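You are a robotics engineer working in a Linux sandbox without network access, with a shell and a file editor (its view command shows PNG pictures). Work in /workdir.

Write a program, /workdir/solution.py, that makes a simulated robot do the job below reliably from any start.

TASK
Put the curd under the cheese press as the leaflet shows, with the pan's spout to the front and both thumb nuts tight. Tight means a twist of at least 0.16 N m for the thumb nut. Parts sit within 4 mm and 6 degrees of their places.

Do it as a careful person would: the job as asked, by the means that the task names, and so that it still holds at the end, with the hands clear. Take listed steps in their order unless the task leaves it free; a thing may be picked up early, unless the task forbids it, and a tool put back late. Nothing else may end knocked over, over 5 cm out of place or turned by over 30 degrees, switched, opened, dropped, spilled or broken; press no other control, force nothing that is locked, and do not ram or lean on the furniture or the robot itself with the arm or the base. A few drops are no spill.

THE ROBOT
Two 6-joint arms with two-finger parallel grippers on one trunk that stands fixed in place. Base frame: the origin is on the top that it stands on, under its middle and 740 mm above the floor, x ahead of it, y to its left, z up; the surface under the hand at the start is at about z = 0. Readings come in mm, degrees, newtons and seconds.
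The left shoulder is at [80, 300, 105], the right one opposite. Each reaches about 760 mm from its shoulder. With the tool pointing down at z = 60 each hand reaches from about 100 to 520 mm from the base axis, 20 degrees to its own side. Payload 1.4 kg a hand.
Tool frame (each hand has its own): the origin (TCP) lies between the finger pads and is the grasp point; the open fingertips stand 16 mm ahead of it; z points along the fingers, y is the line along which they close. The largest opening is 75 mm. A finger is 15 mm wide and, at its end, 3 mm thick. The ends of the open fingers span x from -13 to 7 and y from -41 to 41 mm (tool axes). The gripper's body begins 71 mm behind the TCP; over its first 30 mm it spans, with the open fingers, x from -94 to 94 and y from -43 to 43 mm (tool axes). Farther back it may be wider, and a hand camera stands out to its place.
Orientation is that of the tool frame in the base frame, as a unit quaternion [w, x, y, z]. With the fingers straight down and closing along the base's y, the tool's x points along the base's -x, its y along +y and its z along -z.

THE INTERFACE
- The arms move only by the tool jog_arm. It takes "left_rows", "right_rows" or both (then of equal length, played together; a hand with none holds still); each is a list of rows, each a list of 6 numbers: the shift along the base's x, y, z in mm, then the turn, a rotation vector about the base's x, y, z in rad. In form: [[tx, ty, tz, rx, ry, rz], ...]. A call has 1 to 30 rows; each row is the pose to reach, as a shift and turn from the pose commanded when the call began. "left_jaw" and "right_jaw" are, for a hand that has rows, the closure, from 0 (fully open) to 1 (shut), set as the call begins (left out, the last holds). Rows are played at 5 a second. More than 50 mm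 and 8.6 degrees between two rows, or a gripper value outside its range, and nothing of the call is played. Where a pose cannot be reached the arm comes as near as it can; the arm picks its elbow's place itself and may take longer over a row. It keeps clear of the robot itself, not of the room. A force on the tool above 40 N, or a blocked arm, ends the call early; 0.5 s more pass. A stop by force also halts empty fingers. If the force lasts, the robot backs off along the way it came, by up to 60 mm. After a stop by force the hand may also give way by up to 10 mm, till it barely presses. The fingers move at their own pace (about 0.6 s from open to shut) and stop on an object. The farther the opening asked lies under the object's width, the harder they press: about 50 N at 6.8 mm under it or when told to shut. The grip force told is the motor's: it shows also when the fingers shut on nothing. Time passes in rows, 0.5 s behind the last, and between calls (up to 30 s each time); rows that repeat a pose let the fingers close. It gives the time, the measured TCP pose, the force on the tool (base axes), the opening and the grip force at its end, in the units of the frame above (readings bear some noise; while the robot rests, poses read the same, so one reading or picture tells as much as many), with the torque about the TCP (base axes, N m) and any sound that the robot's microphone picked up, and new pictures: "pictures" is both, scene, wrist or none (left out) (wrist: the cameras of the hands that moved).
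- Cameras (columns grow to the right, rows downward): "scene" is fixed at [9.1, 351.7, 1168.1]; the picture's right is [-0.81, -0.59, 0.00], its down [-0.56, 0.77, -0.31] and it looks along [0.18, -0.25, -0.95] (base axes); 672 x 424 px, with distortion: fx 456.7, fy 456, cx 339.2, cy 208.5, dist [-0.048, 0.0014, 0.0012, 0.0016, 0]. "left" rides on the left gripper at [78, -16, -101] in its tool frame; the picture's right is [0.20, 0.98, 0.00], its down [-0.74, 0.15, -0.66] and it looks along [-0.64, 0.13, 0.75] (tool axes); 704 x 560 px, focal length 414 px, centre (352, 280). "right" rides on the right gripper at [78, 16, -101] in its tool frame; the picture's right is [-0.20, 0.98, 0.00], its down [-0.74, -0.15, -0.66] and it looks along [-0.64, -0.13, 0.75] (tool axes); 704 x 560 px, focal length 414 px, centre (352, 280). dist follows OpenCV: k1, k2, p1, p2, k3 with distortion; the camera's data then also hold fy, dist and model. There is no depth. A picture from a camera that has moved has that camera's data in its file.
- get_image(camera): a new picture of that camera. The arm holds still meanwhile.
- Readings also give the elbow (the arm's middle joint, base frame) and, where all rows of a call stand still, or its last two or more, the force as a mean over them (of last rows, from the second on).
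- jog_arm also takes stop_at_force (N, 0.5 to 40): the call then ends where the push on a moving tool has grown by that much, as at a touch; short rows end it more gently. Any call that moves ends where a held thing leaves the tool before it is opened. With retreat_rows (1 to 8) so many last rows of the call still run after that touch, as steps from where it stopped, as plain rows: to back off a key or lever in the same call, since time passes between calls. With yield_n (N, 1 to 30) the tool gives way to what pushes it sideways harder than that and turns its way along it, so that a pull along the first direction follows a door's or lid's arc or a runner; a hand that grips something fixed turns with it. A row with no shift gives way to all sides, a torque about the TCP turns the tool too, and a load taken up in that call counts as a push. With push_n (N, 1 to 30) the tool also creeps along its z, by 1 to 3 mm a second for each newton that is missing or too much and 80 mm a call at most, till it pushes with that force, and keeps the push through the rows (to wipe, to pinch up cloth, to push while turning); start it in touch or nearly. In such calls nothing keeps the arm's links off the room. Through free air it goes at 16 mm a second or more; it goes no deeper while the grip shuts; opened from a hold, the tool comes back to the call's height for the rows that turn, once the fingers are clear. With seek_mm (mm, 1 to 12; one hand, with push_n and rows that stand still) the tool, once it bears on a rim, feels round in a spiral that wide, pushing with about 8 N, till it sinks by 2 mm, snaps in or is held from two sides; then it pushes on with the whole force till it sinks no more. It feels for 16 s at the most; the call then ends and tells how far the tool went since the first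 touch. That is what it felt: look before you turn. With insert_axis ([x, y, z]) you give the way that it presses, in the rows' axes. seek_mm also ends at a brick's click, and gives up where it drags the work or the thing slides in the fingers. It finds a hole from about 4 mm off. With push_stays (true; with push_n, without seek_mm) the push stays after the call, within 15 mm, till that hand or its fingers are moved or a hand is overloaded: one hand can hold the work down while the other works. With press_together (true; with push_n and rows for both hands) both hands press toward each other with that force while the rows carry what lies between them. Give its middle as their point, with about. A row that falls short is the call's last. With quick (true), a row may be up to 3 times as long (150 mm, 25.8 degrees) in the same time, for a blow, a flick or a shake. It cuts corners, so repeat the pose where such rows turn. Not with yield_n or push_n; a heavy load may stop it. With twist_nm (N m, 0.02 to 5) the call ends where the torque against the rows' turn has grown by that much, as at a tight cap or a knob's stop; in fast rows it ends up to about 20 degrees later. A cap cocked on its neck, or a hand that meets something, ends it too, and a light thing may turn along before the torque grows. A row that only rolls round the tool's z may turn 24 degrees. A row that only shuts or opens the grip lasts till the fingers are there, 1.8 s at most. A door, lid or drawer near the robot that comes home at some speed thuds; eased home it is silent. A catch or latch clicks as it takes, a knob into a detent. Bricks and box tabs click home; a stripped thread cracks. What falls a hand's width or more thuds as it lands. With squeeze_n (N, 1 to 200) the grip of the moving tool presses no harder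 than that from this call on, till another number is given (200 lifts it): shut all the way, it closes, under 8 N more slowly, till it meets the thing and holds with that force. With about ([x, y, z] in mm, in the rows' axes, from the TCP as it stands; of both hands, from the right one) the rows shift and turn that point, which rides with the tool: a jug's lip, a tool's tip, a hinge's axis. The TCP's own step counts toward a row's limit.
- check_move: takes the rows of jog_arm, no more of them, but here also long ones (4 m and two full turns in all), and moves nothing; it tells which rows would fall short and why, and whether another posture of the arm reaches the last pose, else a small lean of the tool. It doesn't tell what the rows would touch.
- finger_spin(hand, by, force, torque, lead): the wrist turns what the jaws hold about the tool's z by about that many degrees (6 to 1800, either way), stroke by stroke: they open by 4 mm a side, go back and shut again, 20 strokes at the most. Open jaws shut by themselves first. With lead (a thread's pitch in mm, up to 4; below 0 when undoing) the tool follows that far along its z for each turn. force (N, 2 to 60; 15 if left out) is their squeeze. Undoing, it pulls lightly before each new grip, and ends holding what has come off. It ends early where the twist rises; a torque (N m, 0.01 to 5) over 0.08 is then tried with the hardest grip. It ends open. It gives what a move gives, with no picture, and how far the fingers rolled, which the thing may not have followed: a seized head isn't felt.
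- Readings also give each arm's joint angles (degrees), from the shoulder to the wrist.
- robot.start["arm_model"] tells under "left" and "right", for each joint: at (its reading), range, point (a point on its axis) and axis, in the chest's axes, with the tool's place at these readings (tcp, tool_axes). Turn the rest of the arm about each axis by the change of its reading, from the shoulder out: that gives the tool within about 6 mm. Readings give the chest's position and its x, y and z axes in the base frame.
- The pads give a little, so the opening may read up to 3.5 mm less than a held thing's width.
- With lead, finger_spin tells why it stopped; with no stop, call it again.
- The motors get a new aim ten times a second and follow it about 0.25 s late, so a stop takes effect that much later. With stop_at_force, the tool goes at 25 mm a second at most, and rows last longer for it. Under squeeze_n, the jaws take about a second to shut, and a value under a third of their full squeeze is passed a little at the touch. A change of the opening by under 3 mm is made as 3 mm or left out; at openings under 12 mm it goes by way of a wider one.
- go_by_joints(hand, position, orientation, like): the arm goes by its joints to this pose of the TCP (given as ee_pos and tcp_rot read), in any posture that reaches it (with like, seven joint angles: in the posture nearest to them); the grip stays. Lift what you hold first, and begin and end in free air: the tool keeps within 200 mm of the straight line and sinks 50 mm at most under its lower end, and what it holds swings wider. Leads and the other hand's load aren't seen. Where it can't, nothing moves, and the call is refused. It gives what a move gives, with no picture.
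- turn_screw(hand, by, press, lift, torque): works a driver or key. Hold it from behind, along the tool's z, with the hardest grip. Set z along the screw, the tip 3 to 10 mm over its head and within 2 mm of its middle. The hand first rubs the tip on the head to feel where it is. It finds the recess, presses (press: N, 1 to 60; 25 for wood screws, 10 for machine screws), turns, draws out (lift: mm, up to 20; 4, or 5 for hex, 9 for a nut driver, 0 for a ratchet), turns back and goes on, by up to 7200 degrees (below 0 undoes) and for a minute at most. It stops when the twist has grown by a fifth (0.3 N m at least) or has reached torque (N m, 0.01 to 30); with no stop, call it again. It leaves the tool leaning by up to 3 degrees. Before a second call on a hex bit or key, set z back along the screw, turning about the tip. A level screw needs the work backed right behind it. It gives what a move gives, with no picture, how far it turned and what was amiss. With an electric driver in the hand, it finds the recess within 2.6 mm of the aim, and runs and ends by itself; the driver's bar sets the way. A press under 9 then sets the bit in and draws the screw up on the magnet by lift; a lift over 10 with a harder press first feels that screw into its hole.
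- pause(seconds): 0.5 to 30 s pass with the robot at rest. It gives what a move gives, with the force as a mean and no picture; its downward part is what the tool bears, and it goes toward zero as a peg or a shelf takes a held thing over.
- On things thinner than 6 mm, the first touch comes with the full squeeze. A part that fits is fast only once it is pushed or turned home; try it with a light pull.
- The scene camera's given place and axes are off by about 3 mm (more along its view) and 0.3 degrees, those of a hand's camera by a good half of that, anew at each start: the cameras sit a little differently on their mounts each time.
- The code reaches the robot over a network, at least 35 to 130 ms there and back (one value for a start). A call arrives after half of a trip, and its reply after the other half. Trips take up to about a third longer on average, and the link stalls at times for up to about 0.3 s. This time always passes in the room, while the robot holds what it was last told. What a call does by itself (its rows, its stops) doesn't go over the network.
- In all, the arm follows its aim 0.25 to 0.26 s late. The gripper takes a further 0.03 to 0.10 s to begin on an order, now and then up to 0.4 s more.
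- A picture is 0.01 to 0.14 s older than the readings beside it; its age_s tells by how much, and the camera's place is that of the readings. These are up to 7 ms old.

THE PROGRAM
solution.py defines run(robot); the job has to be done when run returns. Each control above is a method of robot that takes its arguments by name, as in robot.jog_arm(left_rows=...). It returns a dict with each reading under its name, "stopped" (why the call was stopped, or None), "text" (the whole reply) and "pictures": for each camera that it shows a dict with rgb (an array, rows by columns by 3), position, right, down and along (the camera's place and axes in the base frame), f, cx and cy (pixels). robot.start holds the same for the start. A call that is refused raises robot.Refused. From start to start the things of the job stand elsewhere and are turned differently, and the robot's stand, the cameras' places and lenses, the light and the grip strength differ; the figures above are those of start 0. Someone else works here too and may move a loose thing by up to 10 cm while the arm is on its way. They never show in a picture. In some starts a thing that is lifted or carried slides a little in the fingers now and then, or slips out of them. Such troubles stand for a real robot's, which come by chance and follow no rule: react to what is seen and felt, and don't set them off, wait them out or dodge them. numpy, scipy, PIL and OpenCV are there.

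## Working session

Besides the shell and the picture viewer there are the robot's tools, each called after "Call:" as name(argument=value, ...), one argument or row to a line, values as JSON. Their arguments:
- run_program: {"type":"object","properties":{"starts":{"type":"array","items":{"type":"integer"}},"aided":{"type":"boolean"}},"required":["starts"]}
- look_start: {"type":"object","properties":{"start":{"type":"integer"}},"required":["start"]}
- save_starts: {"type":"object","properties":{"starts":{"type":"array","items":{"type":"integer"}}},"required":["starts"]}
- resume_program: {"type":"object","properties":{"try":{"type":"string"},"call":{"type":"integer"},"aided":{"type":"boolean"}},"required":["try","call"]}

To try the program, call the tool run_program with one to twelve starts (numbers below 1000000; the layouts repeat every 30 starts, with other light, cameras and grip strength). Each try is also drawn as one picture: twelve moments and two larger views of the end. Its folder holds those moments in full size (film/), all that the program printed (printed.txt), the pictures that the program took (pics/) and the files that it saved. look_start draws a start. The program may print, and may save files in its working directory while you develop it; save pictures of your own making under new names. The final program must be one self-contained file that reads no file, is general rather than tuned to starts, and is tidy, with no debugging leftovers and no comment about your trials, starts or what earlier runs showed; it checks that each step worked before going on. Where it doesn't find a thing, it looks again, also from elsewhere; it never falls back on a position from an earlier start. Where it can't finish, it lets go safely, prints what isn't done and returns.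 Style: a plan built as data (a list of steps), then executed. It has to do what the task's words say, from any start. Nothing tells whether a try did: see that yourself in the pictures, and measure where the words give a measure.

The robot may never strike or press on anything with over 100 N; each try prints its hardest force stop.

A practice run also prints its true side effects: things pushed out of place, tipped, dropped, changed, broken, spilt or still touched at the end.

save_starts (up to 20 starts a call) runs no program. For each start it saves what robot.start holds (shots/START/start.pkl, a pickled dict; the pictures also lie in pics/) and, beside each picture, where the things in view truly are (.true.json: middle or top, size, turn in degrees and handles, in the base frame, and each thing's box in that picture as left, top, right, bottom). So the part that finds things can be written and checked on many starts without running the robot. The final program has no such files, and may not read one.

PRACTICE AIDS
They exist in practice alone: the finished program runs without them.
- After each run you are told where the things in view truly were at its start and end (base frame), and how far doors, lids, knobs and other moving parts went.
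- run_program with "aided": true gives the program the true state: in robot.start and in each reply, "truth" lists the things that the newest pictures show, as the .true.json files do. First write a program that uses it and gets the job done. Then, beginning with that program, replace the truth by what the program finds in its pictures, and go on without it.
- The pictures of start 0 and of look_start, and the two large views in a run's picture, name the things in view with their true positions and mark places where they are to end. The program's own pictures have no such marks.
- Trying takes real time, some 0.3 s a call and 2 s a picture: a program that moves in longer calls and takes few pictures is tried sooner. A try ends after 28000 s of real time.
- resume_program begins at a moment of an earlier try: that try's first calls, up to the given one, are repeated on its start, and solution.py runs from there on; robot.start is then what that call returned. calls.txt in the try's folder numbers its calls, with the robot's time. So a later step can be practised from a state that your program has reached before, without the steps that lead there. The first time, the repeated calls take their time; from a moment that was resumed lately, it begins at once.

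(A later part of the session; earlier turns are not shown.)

```bash
cd /workdir; ls; ls dev dev/src; wc -l dev/src/*.py dev/*.py; cat dev/src/a_geom.py dev/src/b_parts.py
```

```text
dev
pics
runs
shots
solution.py
start0
dev:
Ms.pkl
Ms2.pkl
base.py
build.py
kin.py
lib.py
m0.png
m1.png
m2.png
m3.png
m4.png
mont.py
press.pkl
sight.pkl
sight0.pkl
src
survey.py
t1.py
t10.py
t11.py
t12.py
t13.py
t14.py
t15.py
t16.py
t17.py
t18.py
t19.py
t2.py
t20.py
t21.py
t22.py
t23.py
t24.py
t3.py
t4.py
t5.py
t6.py
t7.py
t8.py
t9.py
v.png
v2.png
vis0.py
vis1.py
x_log.py
x_run.py
x_survey.py

dev/src:
a_geom.py
b_parts.py
c_arm.py
d_vision.py
e_find.py
f_cell.py
g_watch.py
h_work.py
   235 dev/src/a_geom.py
    92 dev/src/b_parts.py
   151 dev/src/c_arm.py
   225 dev/src/d_vision.py
   176 dev/src/e_find.py
   184 dev/src/f_cell.py
    96 dev/src/g_watch.py
   143 dev/src/h_work.py
    60 dev/base.py
     4 dev/build.py
    30 dev/kin.py
    54 dev/lib.py
    19 dev/mont.py
    18 dev/survey.py
     7 dev/t1.py
    19 dev/t10.py
    10 dev/t11.py
    16 dev/t12.py
    17 dev/t13.py
    13 dev/t14.py
    34 dev/t15.py
    14 dev/t16.py
    17 dev/t17.py
    13 dev/t18.py
    17 dev/t19.py
     4 dev/t2.py
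    32 dev/t20.py
    51 dev/t21.py
     8 dev/t22.py
    16 dev/t23.py
     9 dev/t24.py
    20 dev/t3.py
    50 dev/t4.py
    42 dev/t5.py
    23 dev/t6.py
    44 dev/t7.py
    16 dev/t8.py
    13 dev/t9.py
    11 dev/vis0.py
   107 dev/vis1.py
    20 dev/x_log.py
    16 dev/x_run.py
    13 dev/x_survey.py
  2159 total
"""Assemble the cheese press: pan, mould, follower, cross bar, two springs, two thumb nuts.

The parts are found in the scene picture and measured by fitting their outlines to the hand
cameras' pictures. The press is fixed, so it also serves to calibrate both arms.
Lengths are in mm and angles in radians; poses are 4 x 4 matrices.
"""
from collections import namedtuple
from functools import cached_property

import cv2
import numpy as np
from numpy.linalg import inv, norm
from scipy.optimize import least_squares
from scipy.sparse.csgraph import dijkstra
from scipy.spatial.transform import Rotation

DEG = np.pi / 180
RNG = np.random.default_rng(0)


class Trouble(Exception):
    """An action did not work out; the step it belongs to may be tried again."""


# ---------------------------------------------------------------- geometry

def unit(v):
    return v / np.maximum(norm(v, axis=-1, keepdims=True), 1e-9)


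def wrap(angle):
    return (angle + np.pi) % (2 * np.pi) - np.pi


def turn(axis, angle):
    """Poses that turn about the x (0), y (1) or z (2) axis."""
    T = np.tile(np.eye(4), np.shape(angle) + (1, 1))
    i, j = (axis + 1) % 3, (axis + 2) % 3
    T[..., i, i] = T[..., j, j] = np.cos(angle)
    T[..., j, i] = np.sin(angle)
    T[..., i, j] = -np.sin(angle)
    return T


def shift(x=0.0, y=0.0, z=0.0):
    p = np.stack(np.broadcast_arrays(x, y, z), -1)
    T = np.tile(np.eye(4), p.shape[:-1] + (1, 1))
    T[..., :3, 3] = p
    return T


def upright(state):
    """Poses of (x, y, z, yaw)."""
    x, y, z, yaw = np.moveaxis(np.asarray(state, float), -1, 0)
    return shift(x, y, z) @ turn(2, yaw)


def state_of(T):
    return np.r_[T[:3, 3], np.arctan2(T[1, 0] - T[0, 1], T[0, 0] + T[1, 1])]


def twist(x):
    """Poses of (shift, rotation vector)."""
    x = np.asarray(x, float)
    T = shift(*np.moveaxis(x[..., :3], -1, 0))
    R = Rotation.from_rotvec(x[..., 3:].reshape(-1, 3)).as_matrix()
    T[..., :3, :3] = R.reshape(x.shape[:-1] + (3, 3))
    return T


def untwist(T):
    r = Rotation.from_matrix(T[..., :3, :3].reshape(-1, 3, 3)).as_rotvec()
    return np.concatenate([T[..., :3, 3], r.reshape(T.shape[:-2] + (3,))], -1)


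def carry_over(T):
    """The matrix that turns small motions of the frame T into those of the frame it is given in."""
    return untwist(T @ twist(1e-5 * np.eye(6)) @ inv(T)).T / 1e-5


def step_between(A, B):
    """Shift and turn from pose A to pose B, in the base's axes."""
    step = untwist(B @ inv(A))
    step[..., :3] = B[..., :3, 3] - A[..., :3, 3]
    return step


def stepped(T, step):
    S = twist(step)
    out = S @ T
    out[..., :3, 3] = T[..., :3, 3] + S[..., :3, 3]
    return out


def moved(T, points):
    return points @ np.swapaxes(T[..., :3, :3], -1, -2) + T[..., None, :3, 3]


def lean_of(T):
    return np.arccos(np.clip(T[2, 2], -1, 1))


def spread(mm, degrees):
    """Covariance of a pose from its standard deviations."""
    return np.diag(np.r_[np.broadcast_to(mm, 3), np.broadcast_to(degrees, 3) * DEG] ** 2)


def spaced(length, step, least=1):
    n = max(least, int(length / step))
    return (np.arange(n) + 0.5) / n


def ball_hits(balls, eye, points):
    """Which of the points lie behind one of the balls (x, y, z, radius)."""
    rays = points - eye
    length = norm(rays, axis=1)[:, None]
    centres = balls[:, :3] - eye
    along = rays @ centres.T / length
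    miss = (centres ** 2).sum(1) - along ** 2
    return ((miss < balls[:, 3] ** 2) & (along > -balls[:, 3]) & (along < length)).any(1)


class Box:
    """A block with rounded edges; `axes` names the edge directions that show in pictures."""

    def __init__(self, x, y, z, bevel=0.0, frame=np.eye(4), axes=(0, 1, 2)):
        span = np.sort(np.array([x, y, z], float), axis=1)
        self.frame = frame @ shift(*span.mean(1))
        self.back = inv(self.frame)
        self.half = (span[:, 1] - span[:, 0]) / 2
        self.bevel, self.axes = bevel, axes

    def outline(self, eye, step):
        eye, I = moved(self.back, eye[None])[0], np.eye(3)
        for a in self.axes:
            b, c = (a + 1) % 3, (a + 2) % 3
            along = (2 * spaced(2 * self.half[a], step) - 1)[:, None] * I[a] * self.half[a]
            for u, v in ((I[b], I[c]), (I[b], -I[c]), (-I[b], I[c]), (-I[b], -I[c])):
                facing = int(eye @ u > self.half[b]) + int(eye @ v > self.half[c])
                if not facing:
                    continue
                core = (u + v) * (self.half - self.bevel)
                out = unit(u + v)
                if facing == 1:
                    side = unit(np.cross(I[a], eye - core))
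                    out = side * np.sign(side @ out)
                points = moved(self.frame, along + core + out * self.bevel)
                yield points, np.tile(self.frame[:3, a], (len(points), 1))

    def hides(self, eye, points, end):
        start = moved(self.back, eye[None])
        rays = moved(self.back, points) - start + 1e-9
        half = self.half - 0.35 - 0.6 * self.bevel
        a, b = (-half - start) / rays, (half - start) / rays
        return np.minimum(a, b).max(1).clip(0) < np.minimum(np.maximum(a, b).min(1), end)

    def distance(self, points):
        d = abs(moved(self.back, points)) - self.half
        return norm(d.clip(0), axis=-1) + d.max(-1).clip(None, 0)

    def fill(self, step):
        axes = [np.linspace(-h, h, int(2 * h / step) + 2) for h in self.half]
        return moved(self.frame, np.stack(np.meshgrid(*axes), -1).reshape(-1, 3))


class Cylinder:
    """An upright cylinder or tube; of no height, it is a ring drawn on a face."""

    def __init__(self, radius, z, at=(0, 0), bore=0.0, bevel=0.0, rims=(0, 1), sides=True, creases=True):
        self.radius, self.z, self.bore, self.bevel, self.creases = radius, z, bore, bevel, creases
        self.centre = np.array([*at, 0.0])
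        self.flat = z[0] == z[1]
        self.rims, self.sides = ((1,), False) if self.flat else (rims, sides)

    def outline(self, eye, step):
        eye, up = eye - self.centre, np.array([0, 0, 1.0])
        a = 2 * np.pi * spaced(2 * np.pi * self.radius, step, 12)
        radial = np.c_[np.cos(a), np.sin(a), 0 * a]
        tangent = np.cross(up, radial)
        for rim in self.rims:
            face = up * (2 * rim - 1)
            core = radial * (self.radius - self.bevel) + up * self.z[rim] - face * self.bevel
            wall, lid = ((eye - core) * radial).sum(1) > 0, (eye - core) @ face > 0
            out, side = unit(radial + face), unit(np.cross(tangent, eye - core))
            side *= np.sign((side * out).sum(1))[:, None]
            points = core + np.where((wall != lid)[:, None], side, out) * self.bevel
            shown = lid if self.flat else wall | lid if self.creases else wall != lid
            yield points[shown] + self.centre, tangent[shown]
            if self.bore and self.creases and lid.all():
                yield radial * self.bore + up * self.z[rim] + self.centre, tangent
        away = np.hypot(eye[0], eye[1])
        if self.sides and away > 1.5 * self.radius:
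            height = self.z[1] - self.z[0]
            z = (self.z[0] + height * spaced(height, step))[:, None] * up
            for sign in (-1, 1):
                a = np.arctan2(eye[1], eye[0]) + sign * np.arccos(self.radius / away)
                foot = self.centre + self.radius * np.array([np.cos(a), np.sin(a), 0])
                yield foot + z, np.tile(up, (len(z), 1))

    def hides(self, eye, points, end):
        if self.flat:
            return np.zeros(len(points), bool)
        start, rays = eye - self.centre, points - eye + 1e-9
        a, b = (rays[:, :2] ** 2).sum(1), rays[:, :2] @ start[:2]

        def crossing(radius):
            root = np.sqrt((b * b - a * (start[:2] @ start[:2] - radius ** 2)).clip(0))
            return (-b - root) / a, (-b + root) / a

        skin = 0.35 + 0.6 * self.bevel
        ends = (np.array([[self.z[0] + skin], [self.z[1] - skin]]) - start[2]) / rays[:, 2]
        enter, leave = crossing(self.radius - skin)
        enter = np.maximum(ends.min(0), enter).clip(0)
        leave = np.minimum(np.minimum(ends.max(0), leave), end)
        hit = enter < leave
        if self.bore:
            first, last = crossing(self.bore + 0.35)
            hit &= (enter < first) | (last < leave)
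        return hit

    def distance(self, points):
        p = points - self.centre
        r = np.hypot(p[..., 0], p[..., 1])
        side = np.maximum(r - self.radius, self.bore - r) if self.bore else r - self.radius
        lid = np.maximum(self.z[0] - p[..., 2], p[..., 2] - self.z[1])
        return np.hypot(side.clip(0), lid.clip(0)) + np.maximum(side, lid).clip(None, 0)

    def fill(self, step):
        a = 2 * np.pi * spaced(2 * np.pi * self.radius, step, 8)
        ring = np.c_[np.cos(a), np.sin(a), 0 * a] * self.radius
        levels = np.linspace(*self.z, int((self.z[1] - self.z[0]) / (2 * step)) + 2)
        foot = np.vstack([ring[::2] / 2, [0, 0, 0]]) + [0, 0, self.z[0]]
        return np.vstack([foot] + [ring + [0, 0, z] for z in levels]) + self.centre


# ---------------------------------------------------------------- the things
# Each has its origin under its middle. Assembled, all share the press's axes: the rods stand
# on the y axis and the front is toward -x.

ROD_Y, ROD_TOP, THREAD_FOOT = 95.0, 196.0, 168.5
DECK, PAN_FLOOR, CURD_TOP, MOULD_RIM, BOSS_TOP = 20.0, 2.0, 55.0, 82.0, 48.0
BAR_HEIGHT, SPRING_HEIGHT, NUT_HEIGHT = 20.0, 30.0, 14.0
SIGNS = (1, -1)


def press_solids():
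    solids = [Box((-72, 72), (-125, 125), (0, DECK), 2)]
    for s in SIGNS:
        at = (0, s * ROD_Y)
        solids += [Cylinder(6.5, (DECK, DECK + 5), at, rims=(), sides=False),
                   Cylinder(3.8, (DECK + 6, THREAD_FOOT), at, rims=()),
                   Cylinder(3.9, (THREAD_FOOT, ROD_TOP), at, bevel=1)]
        for t in SIGNS:
            z = (DECK, DECK + 7)
            solids += [Cylinder(4.4, (DECK + 0.5,) * 2, (t * 56, s * 110)),
                       Box((t * 59, t * 66.7), (s * 47, s * 65), z, 0.7, axes=(0, 1)),
                       Box((t * 41, t * 66.7), (s * 65, s * 72.5), z, 0.7, axes=(0, 1))]
    return solids


def pan_solids():
    solids = [Box((-58, 58), (-64, 64), (0, PAN_FLOOR), axes=()),
              Box((-84, -58), (-11, 11), (0, PAN_FLOOR), axes=(1,)),
              Box((56, 58), (-64, 64), (0, 20), axes=(1, 2))]
    for s in SIGNS:
        solids += [Box((-58, 58), (s * 62, s * 64), (0, 20), axes=(0,)),
                   Box((-58, -56), (s * 11, s * 64), (0, 20), axes=(1, 2)),
                   Box((-84, -58), (s * 11, s * 13), (0, 9), axes=(0,))]
    for k in range(6):
        lug = turn(2, (30 + 60 * k) * DEG)
        solids.append(Box((46.5, 49.5), (-7, 7), (PAN_FLOOR, 7), frame=lug, axes=(1,)))
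    return solids


def leaflet_solids():
    board = shift(-96, 0, 0) @ turn(1, 28 * DEG)
    return [Box((0, 3), (-210, 210), (0, 300), frame=board),
            Box((-90, 96), (-200, 200), (0, 4), axes=())]


SOLIDS = {
    "press": press_solids(),
    "leaflet": leaflet_solids(),
    "pan": pan_solids(),
    "mould": [Cylinder(45, (0, MOULD_RIM), bore=42), Cylinder(41.6, (2, CURD_TOP), rims=(1,), sides=False)],
    "follower": [Cylinder(41, (0, 12)), Cylinder(21, (12, BOSS_TOP)), Cylinder(5, (BOSS_TOP, 60), rims=())],
    "bar": [Box((-15, 15), (-115, 115), (0, BAR_HEIGHT))]
           + [Cylinder(r, (BAR_HEIGHT,) * 2, (0, y)) for r, y in ((4.6, ROD_Y), (5.6, 0), (4.6, -ROD_Y))],
    "spring": [Cylinder(9, (0, SPRING_HEIGHT), bore=5.6, bevel=1, creases=False)],
    "nut": [Cylinder(14.8, (5, NUT_HEIGHT), bore=4), Cylinder(8.6, (0, 5), rims=(0,))],
}
ROUND = ("mould", "follower", "spring", "nut")


class Thing:
    """A thing and where it is: in the base frame or, while `holder` has it, in that tool's."""

    def __init__(self, kind, pose):
        self.kind, self.pose, self.solids = kind, pose, SOLIDS[kind]
        self.holder = None
        self.mounted = False
        self.body = np.vstack([s.fill(14) for s in self.solids])
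        self.size = norm(self.body, axis=1).max()

    @property
    def world(self):
        return self.holder.tool @ self.pose if self.holder else self.pose

    def outline(self, eye, step):
        """Points and directions of the edges that face an eye, all in the thing's own frame."""
        pieces = [piece for s in self.solids for piece in s.outline(eye, step)]
        points, tangents = (np.vstack(column) for column in zip(*pieces))
        shown = ~self.hides(eye, points)
        return points[shown], tangents[shown]

    def hides(self, eye, points):
        end = 1 - 1 / norm(points - eye, axis=1)
        return np.any([s.hides(eye, points, end) for s in self.solids], axis=0)

    def distance(self, points):
        local = moved(inv(self.world), points.reshape(-1, 3))
        d = norm(local, axis=1) - self.size
        near = d < 90
        d[near] = np.min([s.distance(local[near]) for s in self.solids], axis=0)
        return d.reshape(points.shape[:-1])
```

```bash
cd /workdir; cat dev/src/c_arm.py dev/src/d_vision.py
```

```text
# ---------------------------------------------------------------- the arms

SIDES = {"left": 1, "right": -1}
UPPER_ARM, FOREARM, FOREARM_BEND, WRIST = 264.0, 252.2, 13.77 * DEG, 74.0
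WRIST_TO_TCP = shift(44, 0, 166.3)
JOINT_RANGE = np.array([[-148, 173], [-88, 118], [2, 175], [-88, 88], [2, 178], [-118, 118]]) * DEG
JOINT_REACH = np.array([400, 400, 350, 240, 170, 110])
MAX_OPENING = 75.0
LEFT_CAMERA = np.array([[0.2030, -0.7388, -0.6426, 77.7], [0.9792, 0.1529, 0.1334, -16.1],
                        [-0.0003, -0.6564, 0.7544, -101.25], [0, 0, 0, 1]])
# A finger as rows of balls: height along the tool's z, thickness, places along its x.
FINGER_BALLS = [(14, 3.5, (-5, 0, 6)), (8, 5, (-10, -2, 6)), (0, 7, (-16, -5, 5)), (-10, 9, (-24, -10, 4)),
                (-22, 13, (-34, -16, 3)), (-36, 18, (-46, -22, 2)), (-56, 25, (-82, -54, -27, 0))]
TIP_BALLS = 24
HAND_BALLS = np.array([(x, y, -72, 16) for x in (-80, -54, -27, 0) for y in (-28, 0, 28)]
                      + [(-44, 0, z, 33) for z in (-105, -135, -165)]
                      + [(10, -3, -112, 9), (28, -6, -111, 9), (46, -10, -110, 9), (64, -13, -109, 9),
                         (87, -17, -108, 21)], float)
FIXTURE_BALLS = np.array([(-3, 0, 15, 55)] + [(-3 - 0.4 * z, 0, z, 38) for z in range(60, 700, 40)]
                         + [(60, s * 300, z, 52) for s in SIGNS for z in (25, 70, 110)]
                         + [(x, s * y, -12, 31) for s in SIGNS for x in (38, 82) for y in range(215, 400, 34)], float)
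# What an arm's readings leave out: joint offsets (6), sag per N m (4), the camera's seat on its
# mount (6) and the shift and tilt of the arm's foot (5).
ERROR_MEAN = np.r_[np.array([0, 0.25, 0, 0, 0, 0, 0.05, 0.11, 0.2, 0.6]) * DEG, np.zeros(9), 0.2 * DEG, -DEG]
ERROR_SPREAD = np.r_[np.array([0.6, 0.5, 0.7, 2.6, 1.8, 3, 0.03, 0.06, 0.12, 0.25]) * DEG,
                     np.full(3, 1.3), np.full(3, 0.2 * DEG), 15, 8, 5, 0.35 * DEG, 0.35 * DEG]
WORKING_POSTURE = np.array([15, 26, 75, 79, 90, 0]) * DEG


def tool_pointing(yaw, tilt):
    """Fingers down, then tilted away from the camera, toward the direction `yaw`."""
    return turn(2, yaw) @ turn(1, np.pi - tilt)


def hand_balls(side, opening):
    fingers = [(x, s * (opening + thick) / 2, z, thick / 2)
               for z, thick, row in FINGER_BALLS for x in row for s in SIGNS]
    return np.vstack([fingers, HAND_BALLS * [1, side, 1, 1]])


class Arm:
    """One arm's kinematics, its calibration and its last readings."""

    def __init__(self, hand):
        self.hand, self.side = hand, SIDES[hand]
        self.root = shift(60, 300 * self.side, 105)
        self.mount = np.diag([1, self.side, 1, 1]) @ LEFT_CAMERA @ np.diag([self.side, 1, 1, 1])
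        self.error = ERROR_MEAN.copy()
        self.fix = np.eye(4)
        self.load = None
        self.aim = self.reading = self.q = self.opening = self.force = self.torque = None

    def read(self, reply):
        w, *xyz = reply[self.hand + "_tcp_rot"]
        self.reading = twist(np.r_[reply[self.hand + "_ee_pos"], Rotation.from_quat([*xyz, w]).as_rotvec()])
        self.q = self.solve(self.reading)
        if np.isnan(self.q).any():
            self.q = np.delete(reply[self.hand + "_joint angles"], 2) * DEG
        self.opening = reply[self.hand + "_opening"]
        self.force = np.array(reply[self.hand + "_ft_force"])
        self.torque = np.array(reply[self.hand + "_wrist_torque"])

    def chain(self, q):
        """Frames of the shoulder, elbow, forearm's end, wrist and tool."""
        q = np.moveaxis(np.asarray(q), -1, 0)
        shoulder = self.root @ turn(2, -self.side * q[0]) @ shift(20) @ turn(1, q[1])
        elbow = shoulder @ shift(z=UPPER_ARM) @ turn(1, q[2] - FOREARM_BEND)
        end = elbow @ shift(z=FOREARM) @ turn(1, q[3] + FOREARM_BEND)
        wrist = end @ shift(z=WRIST)
        tool = wrist @ turn(0, -self.side * (q[4] - np.pi / 2)) @ turn(2, -self.side * q[5]) @ WRIST_TO_TCP
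        return shoulder, elbow, end, wrist, tool

    def solve(self, T):
        """Joint angles of tool poses; NaN where out of reach."""
        w = (inv(self.root) @ T @ inv(WRIST_TO_TCP))[..., :3, 3]
        swing = np.arctan2(w[..., 1], w[..., 0])
        M = turn(2, -swing) @ T
        pitch = np.arctan2(M[..., 0, 2], M[..., 2, 2]) % (2 * np.pi)
        r = np.hypot(w[..., 0], w[..., 1]) - 20 - WRIST * np.sin(pitch)
        z = w[..., 2] - WRIST * np.cos(pitch)
        cosine = (r * r + z * z - UPPER_ARM ** 2 - FOREARM ** 2) / (2 * UPPER_ARM * FOREARM)
        bend = np.arccos(np.where(abs(cosine) < 0.995, cosine, np.nan))
        lift = np.arctan2(r, z) - np.arctan2(FOREARM * np.sin(bend), UPPER_ARM + FOREARM * np.cos(bend))
        return np.stack([-self.side * swing, lift, bend + FOREARM_BEND, pitch - lift - bend - FOREARM_BEND,
                         np.pi / 2 + self.side * np.arcsin(M[..., 1, 2].clip(-1, 1)),
                         -self.side * np.arctan2(M[..., 1, 0], M[..., 1, 1])], -1)

    def slack(self, q, error):
        """True joint angles less the read ones."""
        frames = self.chain(q)
        joints = [f[..., :3, 3] for f in frames[:4]]
        hand = (frames[4] @ shift(-34, 0, -96))[..., :3, 3]
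        weights = [((joints[0] + joints[1]) / 2, 14), ((joints[1] + joints[2]) / 2, 10), (joints[3], 6), (hand, 8)]
        axes = [frames[0][..., :3, 1]] * 3 + [-self.side * frames[3][..., :3, 0]]
        slack = np.zeros(np.shape(q)) + error[:6]
        for j, axis in enumerate(axes):
            moment = sum(np.cross(p - joints[j], [0, 0, -newtons / 1000]) for p, newtons in weights[j:])
            slack[..., j + 1] += error[6 + j] * (moment * axis).sum(-1)
        return slack

    def foot(self, error):
        return self.root @ twist(np.r_[error[16:19], self.side * error[19], error[20], 0]) @ inv(self.root)

    def model(self, q, error):
        return self.foot(error) @ self.chain(q + self.slack(q, error))[4]

    def lens(self, error):
        return self.mount @ twist(error[10:16])

    def tool_at(self, q):
        return self.model(q, self.error) @ self.fix

    def joints_for(self, T):
        """The readings at which the tool truly has these poses."""
        q = self.solve(inv(self.foot(self.error)) @ T @ inv(self.fix))
        return q - self.slack(q - self.error[:6], self.error)

    @property
    def tool(self):
        return self.tool_at(self.q)

    @staticmethod
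    def room(q):
        """How far the joints are from their ends."""
        return np.nan_to_num(np.minimum(q - JOINT_RANGE[:, 0], JOINT_RANGE[:, 1] - q).min(-1), nan=-1.0)

    def balls(self, q, opening):
        """Balls (x, y, z, radius) that cover the hand, the forearm and the upper arm."""
        shoulder, elbow, end, wrist, tool = self.chain(q + self.slack(q, self.error))
        covers = [(tool @ self.fix, hand_balls(self.side, opening)),
                  (wrist, [(-62, 0, 0, 40), (0, 0, -WRIST, 44)]),
                  (elbow, [(-58 + 0.23 * z, 0, z, 38) for z in (20, 65, 110, 155, 200)] + [(0, 0, 0, 48)]),
                  (shoulder, [(0, 0, z, 38) for z in (50, 95, 140, 185, 225)])]
        groups = []
        for frame, local in covers:
            local = np.array(local, float)
            centres = moved(self.foot(self.error) @ frame, local[:, :3])
            groups.append(np.concatenate([centres, np.broadcast_to(local[:, 3:], centres[..., :1].shape)], -1))
        return groups

    def cover(self):
        return np.vstack(self.balls(self.q, self.opening))


def ball_gap(a, b):
    """The least gap between two sets of balls."""
    b = np.swapaxes(b, -1, -2)
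    squares = (a[..., :3] ** 2).sum(-1, keepdims=True) + (b[..., :3, :] ** 2).sum(-2, keepdims=True)
    return (np.sqrt(abs(squares - 2 * a[..., :3] @ b[..., :3, :])) - a[..., 3:] - b[..., 3:, :]).min((-1, -2))


# ---------------------------------------------------------------- pictures

# The fingers in the left camera's picture, turned half round: x, y when open, x, y when shut.
FINGER_OUTLINES = np.array([
    [[235, 326, 344, 347], [245, 325, 354, 346], [255, 301, 362, 322], [269, 108, 376, 115], [269, 0, 376, 0],
     [42, 0, 125, 0], [42, 56, 222, 66], [94, 150, 244, 177], [202, 273, 317, 293]],
    [[465, 367, 346, 347], [475, 367, 356, 347], [524, 316, 375, 295], [691, 199, 469, 177], [720, 160, 480, 136],
     [642, 45, 552, 132], [642, 0, 600, 0], [522, 0, 352, 0], [522, 77, 352, 110]]], float)
HAND_PICTURE, HAND_FOCAL = (560, 704), 413.5
CHANNELS = np.array([[1 / 3, 1 / 3, 1 / 3], [1, 0, -1], [-0.5, 1, -0.5]], np.float32)
DIRECTIONS = 8


def free_of_fingers(side, opening):
    rows, columns = HAND_PICTURE
    mask = np.zeros(HAND_PICTURE, np.uint8)
    share = opening / MAX_OPENING
    for finger in FINGER_OUTLINES:
        corners = [columns - 1, rows - 1] - (finger[:, :2] * share + finger[:, 2:] * (1 - share))
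        cv2.fillPoly(mask, [corners.round().astype(np.int32)], 1)
    mask[rows - 125:] = 1
    return cv2.dilate(mask, np.ones((15, 15), np.uint8))[:, ::side] == 0


def sample(image, pixels):
    flat = pixels.reshape(-1, 2).astype(np.float32)
    grid = np.vstack([flat, np.zeros((-len(flat) % 1024, 2), np.float32)]).reshape(-1, 1024, 2)
    values = cv2.remap(image, grid, None, cv2.INTER_LINEAR, borderMode=cv2.BORDER_REPLICATE)
    return values.reshape(-1, *image.shape[2:])[:len(flat)].reshape(pixels.shape[:-1] + image.shape[2:])


def look_up(image, pixels, *layer):
    u = (pixels[..., 0] + 0.5).astype(int).clip(0, image.shape[1] - 1)
    v = (pixels[..., 1] + 0.5).astype(int).clip(0, image.shape[0] - 1)
    return image[(v, u, *layer)]


class View:
    """A picture, the camera that took it and the robot's parts that may be in the way."""

    def __init__(self, picture, arm, blockers, q=None):
        self.rgb, self.arm, self.blockers = picture["rgb"], arm, blockers
        self.focal = np.array([picture["f"], picture.get("fy", picture["f"])])
        self.centre = np.array([picture["cx"], picture["cy"]]) - 0.5
        self.distortion = picture.get("dist")
        self.free = np.zeros(self.rgb.shape[:2], bool)
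        self.free[3:-3, 3:-3] = True
        self.fixed = np.c_[picture["right"], picture["down"], picture["along"], picture["position"]]
        self.fixed = twist(untwist(np.vstack([self.fixed, [0, 0, 0, 1]])))
        if arm:
            self.q = arm.q if q is None else q
            self.free &= free_of_fingers(arm.side, arm.opening)
        self.responses = {}

    @property
    def camera(self):
        return self.arm.tool_at(self.q) @ self.arm.lens(self.arm.error) if self.arm else self.fixed

    @cached_property
    def colours(self):
        """Brightness and two colour differences."""
        return cv2.GaussianBlur(self.rgb.astype(np.float32), (0, 0), 0.8) @ CHANNELS.T

    @cached_property
    def level(self):
        return cv2.GaussianBlur(self.colours[..., 0], (0, 0), 6) + 25

    @cached_property
    def busy(self):
        """Bright where the picture is full of fine detail, as on a coil spring."""
        gx, gy = (cv2.Sobel(self.colours[..., 0], cv2.CV_32F, *d) / 8 for d in ((1, 0), (0, 1)))
        detail = (np.hypot(gx, gy) / self.level / 0.04 - 0.4).clip(0, 1)
        disc = cv2.getStructuringElement(cv2.MORPH_ELLIPSE, (7, 7))
        blobs = cv2.morphologyEx(cv2.morphologyEx(detail, cv2.MORPH_CLOSE, disc), cv2.MORPH_OPEN, disc)
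        return (cv2.GaussianBlur(cv2.erode(blobs, np.ones((3, 3))), (0, 0), 1) * self.level / 2)[..., None]

    def pixels(self, points):
        """Where points, given in the camera's frame, show."""
        p = points[..., :2] / np.maximum(points[..., 2:], 1)
        if self.distortion is not None:
            k1, k2, p1, p2, k3 = self.distortion
            x, y = p[..., 0], p[..., 1]
            r = np.minimum(x * x + y * y, 2)
            gain = 1 + r * (k1 + r * (k2 + r * k3))
            p = np.stack([x * gain + 2 * p1 * x * y + p2 * (r + 2 * x * x),
                          y * gain + 2 * p2 * x * y + p1 * (r + 2 * y * y)], -1)
        return p * self.focal + self.centre

    def project(self, points):
        return self.pixels(moved(inv(self.camera), points))

    def sees(self, points, things):
        """Which points of the base frame are in the picture and not behind anything."""
        eye = self.camera[:3, 3]
        seen = look_up(self.free, self.project(points)) & ~ball_hits(self.blockers, eye, points)
        for thing in things:
            back = inv(thing.world)
            near = seen & ball_hits(np.r_[thing.world[:3, 3], thing.size][None], eye, points + 4 * (points - eye))
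            if near.any():
                seen[near] = ~thing.hides(moved(back, eye[None])[0], moved(back, points[near]))
        return seen

    def edges_of(self, thing, things=(), spacing=3.5):
        """The thing's visible edge points, with their pixels and their normals in the picture."""
        relative = inv(self.camera) @ thing.world
        step = spacing * max(norm(relative[:3, 3]) - thing.size / 2, 80) / self.focal[0]
        points, tangents = thing.outline(inv(relative)[:3, 3], step)
        seen = self.sees(moved(thing.world, points), [t for t in things if t is not thing])
        points, tangents = points[seen], tangents[seen]
        pixels = self.pixels(moved(relative, points))
        along = unit(self.pixels(moved(relative, points + 0.2 * tangents)) - pixels)
        return points, pixels, along[:, ::-1] * [1, -1]

    def crossings(self, thing, pixels, normals, reach):
        """Offsets and strengths of the picture's edges along each normal."""
        offsets = np.arange(-reach - 1, reach + 1.01, 0.5)
        line = pixels[:, None] + normals[:, None] * offsets[:, None]
        sideways = (normals[:, ::-1] * [1, -1])[:, None]
        image = self.busy if thing.kind == "spring" else self.colours
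        profile = sum(sample(image, line + sideways * s) for s in (-1.2, 0, 1.2)) / 3
        slope = norm(profile[:, 2:] - profile[:, :-2], axis=-1) / look_up(self.level, pixels)[:, None]
        a, b, c = slope[:, :-2], slope[:, 1:-1], slope[:, 2:]
        peak = (b >= a) & (b > c) & (b > 0.02) & look_up(self.free, line[:, 2:-2])
        return offsets[2:-2] + 0.25 * (a - c) / np.minimum(a - 2 * b + c, -1e-6), np.where(peak, b, 0)

    def response(self, tolerance):
        """For each direction, how much of an edge there is within `tolerance` pixels."""
        if tolerance not in self.responses:
            gx, gy = (cv2.Sobel(self.colours, cv2.CV_32F, *d) / 8 for d in ((1, 0), (0, 1)))
            xx, yy, xy = (cv2.GaussianBlur((a * b).sum(2), (0, 0), 0.8) for a, b in ((gx, gx), (gy, gy), (gx, gy)))
            strength = (np.sqrt(np.hypot(xx - yy, 2 * xy)) / self.level / 0.06 - 0.25).clip(0, 1) * self.free
            angle = np.arctan2(2 * xy, xx - yy) / 2
            disc = cv2.getStructuringElement(cv2.MORPH_ELLIPSE, (2 * (tolerance // 2) + 1,) * 2)
            layers = [cv2.dilate(strength * np.cos(angle - k * np.pi / DIRECTIONS) ** 12, disc)
                      for k in range(DIRECTIONS)]
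            self.responses[tolerance] = cv2.GaussianBlur(np.dstack(layers), (0, 0), tolerance / 2)
        return self.responses[tolerance]

    def match(self, pixels, normals, tolerance):
        """Mean edge response of outlines; the part that is out of sight counts as a poor match."""
        layer = np.round(np.arctan2(normals[..., 1], normals[..., 0]) / np.pi * DIRECTIONS).astype(int)
        values = look_up(self.response(tolerance), pixels, layer % DIRECTIONS)
        return np.where(look_up(self.free, pixels), values, 0.2).mean(-1)


def search(view, thing, covariance, things=(), count=6000):
    """Move the thing to where, within its covariance, its outline matches the picture best."""
    points, pixels, normals = view.edges_of(thing, things, 6)
    if len(points) < 8:
        return
    keep = RNG.permutation(len(points))[:160]
    points, normals = points[keep], normals[keep]
    relative = inv(view.camera) @ thing.world
    root = np.linalg.cholesky(covariance)
    draws = RNG.normal(size=(count, 6)) * 1.3
    for tolerance in (8, 4, 2, 1):
        shown = view.pixels(moved(relative @ twist(draws @ root.T), points))
        score = view.match(shown, normals, tolerance) - 0.002 * (draws ** 2).sum(1)
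        best = draws[np.argsort(-score)[:30]]
        slopes = pixel_slopes(view, relative, points, normals) @ root
        scatter = inv(np.eye(6) * 4 + slopes.T @ slopes / len(points) / (0.35 * tolerance) ** 2 * 3)
        draws = np.repeat(best, 50, axis=0) + RNG.multivariate_normal(np.zeros(6), scatter, 1500)
    thing.pose = thing.pose @ twist(root @ best[0])


def pixel_slopes(view, relative, points, normals):
    """How far edge points move along their normals for each way that their thing can move."""
    probes = view.pixels(moved(relative @ twist(np.vstack([np.zeros(6), 1e-5 * np.eye(6)])), points))
    return ((probes[1:] - probes[0]) * normals).sum(-1).T / 1e-5


def fit(views, loose, known=(), around=(), reaches=(6, 4, 3, 2)):
    """Adjust things and arms so that the things' outlines lie on the pictures' edges.

    `loose` maps each thing or arm that may be adjusted to its covariance and to the pose that it
    is expected at. The `known` things are outlined as well; those `around` only hide others.
    Returns the share of each thing's outline that found an edge, and each adjusted pose's covariance.
    """
    def get(item):
        return item.fix if isinstance(item, Arm) else item.pose

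    def put(item, pose):
        setattr(item, "fix" if isinstance(item, Arm) else "pose", pose)

    blocks = {item: slice(6 * k, 6 * k + 6) for k, item in enumerate(loose)}
    things = list(dict.fromkeys([t for t in loose if isinstance(t, Thing)] + list(known)))
    prior = np.zeros((6 * len(loose),) * 2)
    for item, (covariance, _) in loose.items():
        prior[blocks[item], blocks[item]] = inv(covariance)
    for reach in reaches:
        rows = []
        for view in views:
            for thing in things:
                points, pixels, normals = view.edges_of(thing, {*things, *around})
                if len(points) < 4:
                    continue
                slopes = pixel_slopes(view, inv(view.camera) @ thing.world, points, normals)
                jacobian = np.zeros((len(points), len(prior)))
                if thing in loose:
                    jacobian[:, blocks[thing]] += slopes
                for arm, sign in ((thing.holder, 1), (view.arm, -1)):
                    if arm in loose:
                        tool = arm.tool_at(view.q) if arm is view.arm else arm.tool
                        jacobian[:, blocks[arm]] += sign * slopes @ carry_over(inv(thing.world) @ tool)
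                rows.append((jacobian, *view.crossings(thing, pixels, normals, reach), [thing] * len(points)))
        if not rows:
            return {thing: 0.0 for thing in things}, {item: c for item, (c, _) in loose.items()}
        jacobian, offsets, strengths, owners = (np.concatenate(column) for column in zip(*rows))
        drift = np.concatenate([untwist(inv(expected) @ get(item)) for item, (_, expected) in loose.items()])
        x, every = np.zeros(len(prior)), np.arange(len(jacobian))
        for width in np.linspace(reach / 2 + 0.5, 0.8, 6):
            nearness = 1 / (1 + ((offsets - (jacobian @ x)[:, None]) / width) ** 2)
            merit = (strengths / 0.12).clip(0, 1) * nearness
            pick = merit.argmax(1)
            weight = (merit * nearness)[every, pick]
            information = jacobian.T @ (jacobian * weight[:, None]) * 0.3 + prior
            x = np.linalg.solve(information, jacobian.T @ (weight * offsets[every, pick]) * 0.3 - prior @ drift)
        for item, block in blocks.items():
            put(item, get(item) @ twist(x[block]))
    found = ((abs(offsets - (jacobian @ x)[:, None]) < 1.2) & (strengths > 0.035)).any(1)
    shares = {thing: found[owners == thing].sum() / max((owners == thing).sum(), 25) for thing in things}
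    posterior = inv(information)
    return shares, {item: posterior[block, block] for item, block in blocks.items()}
```

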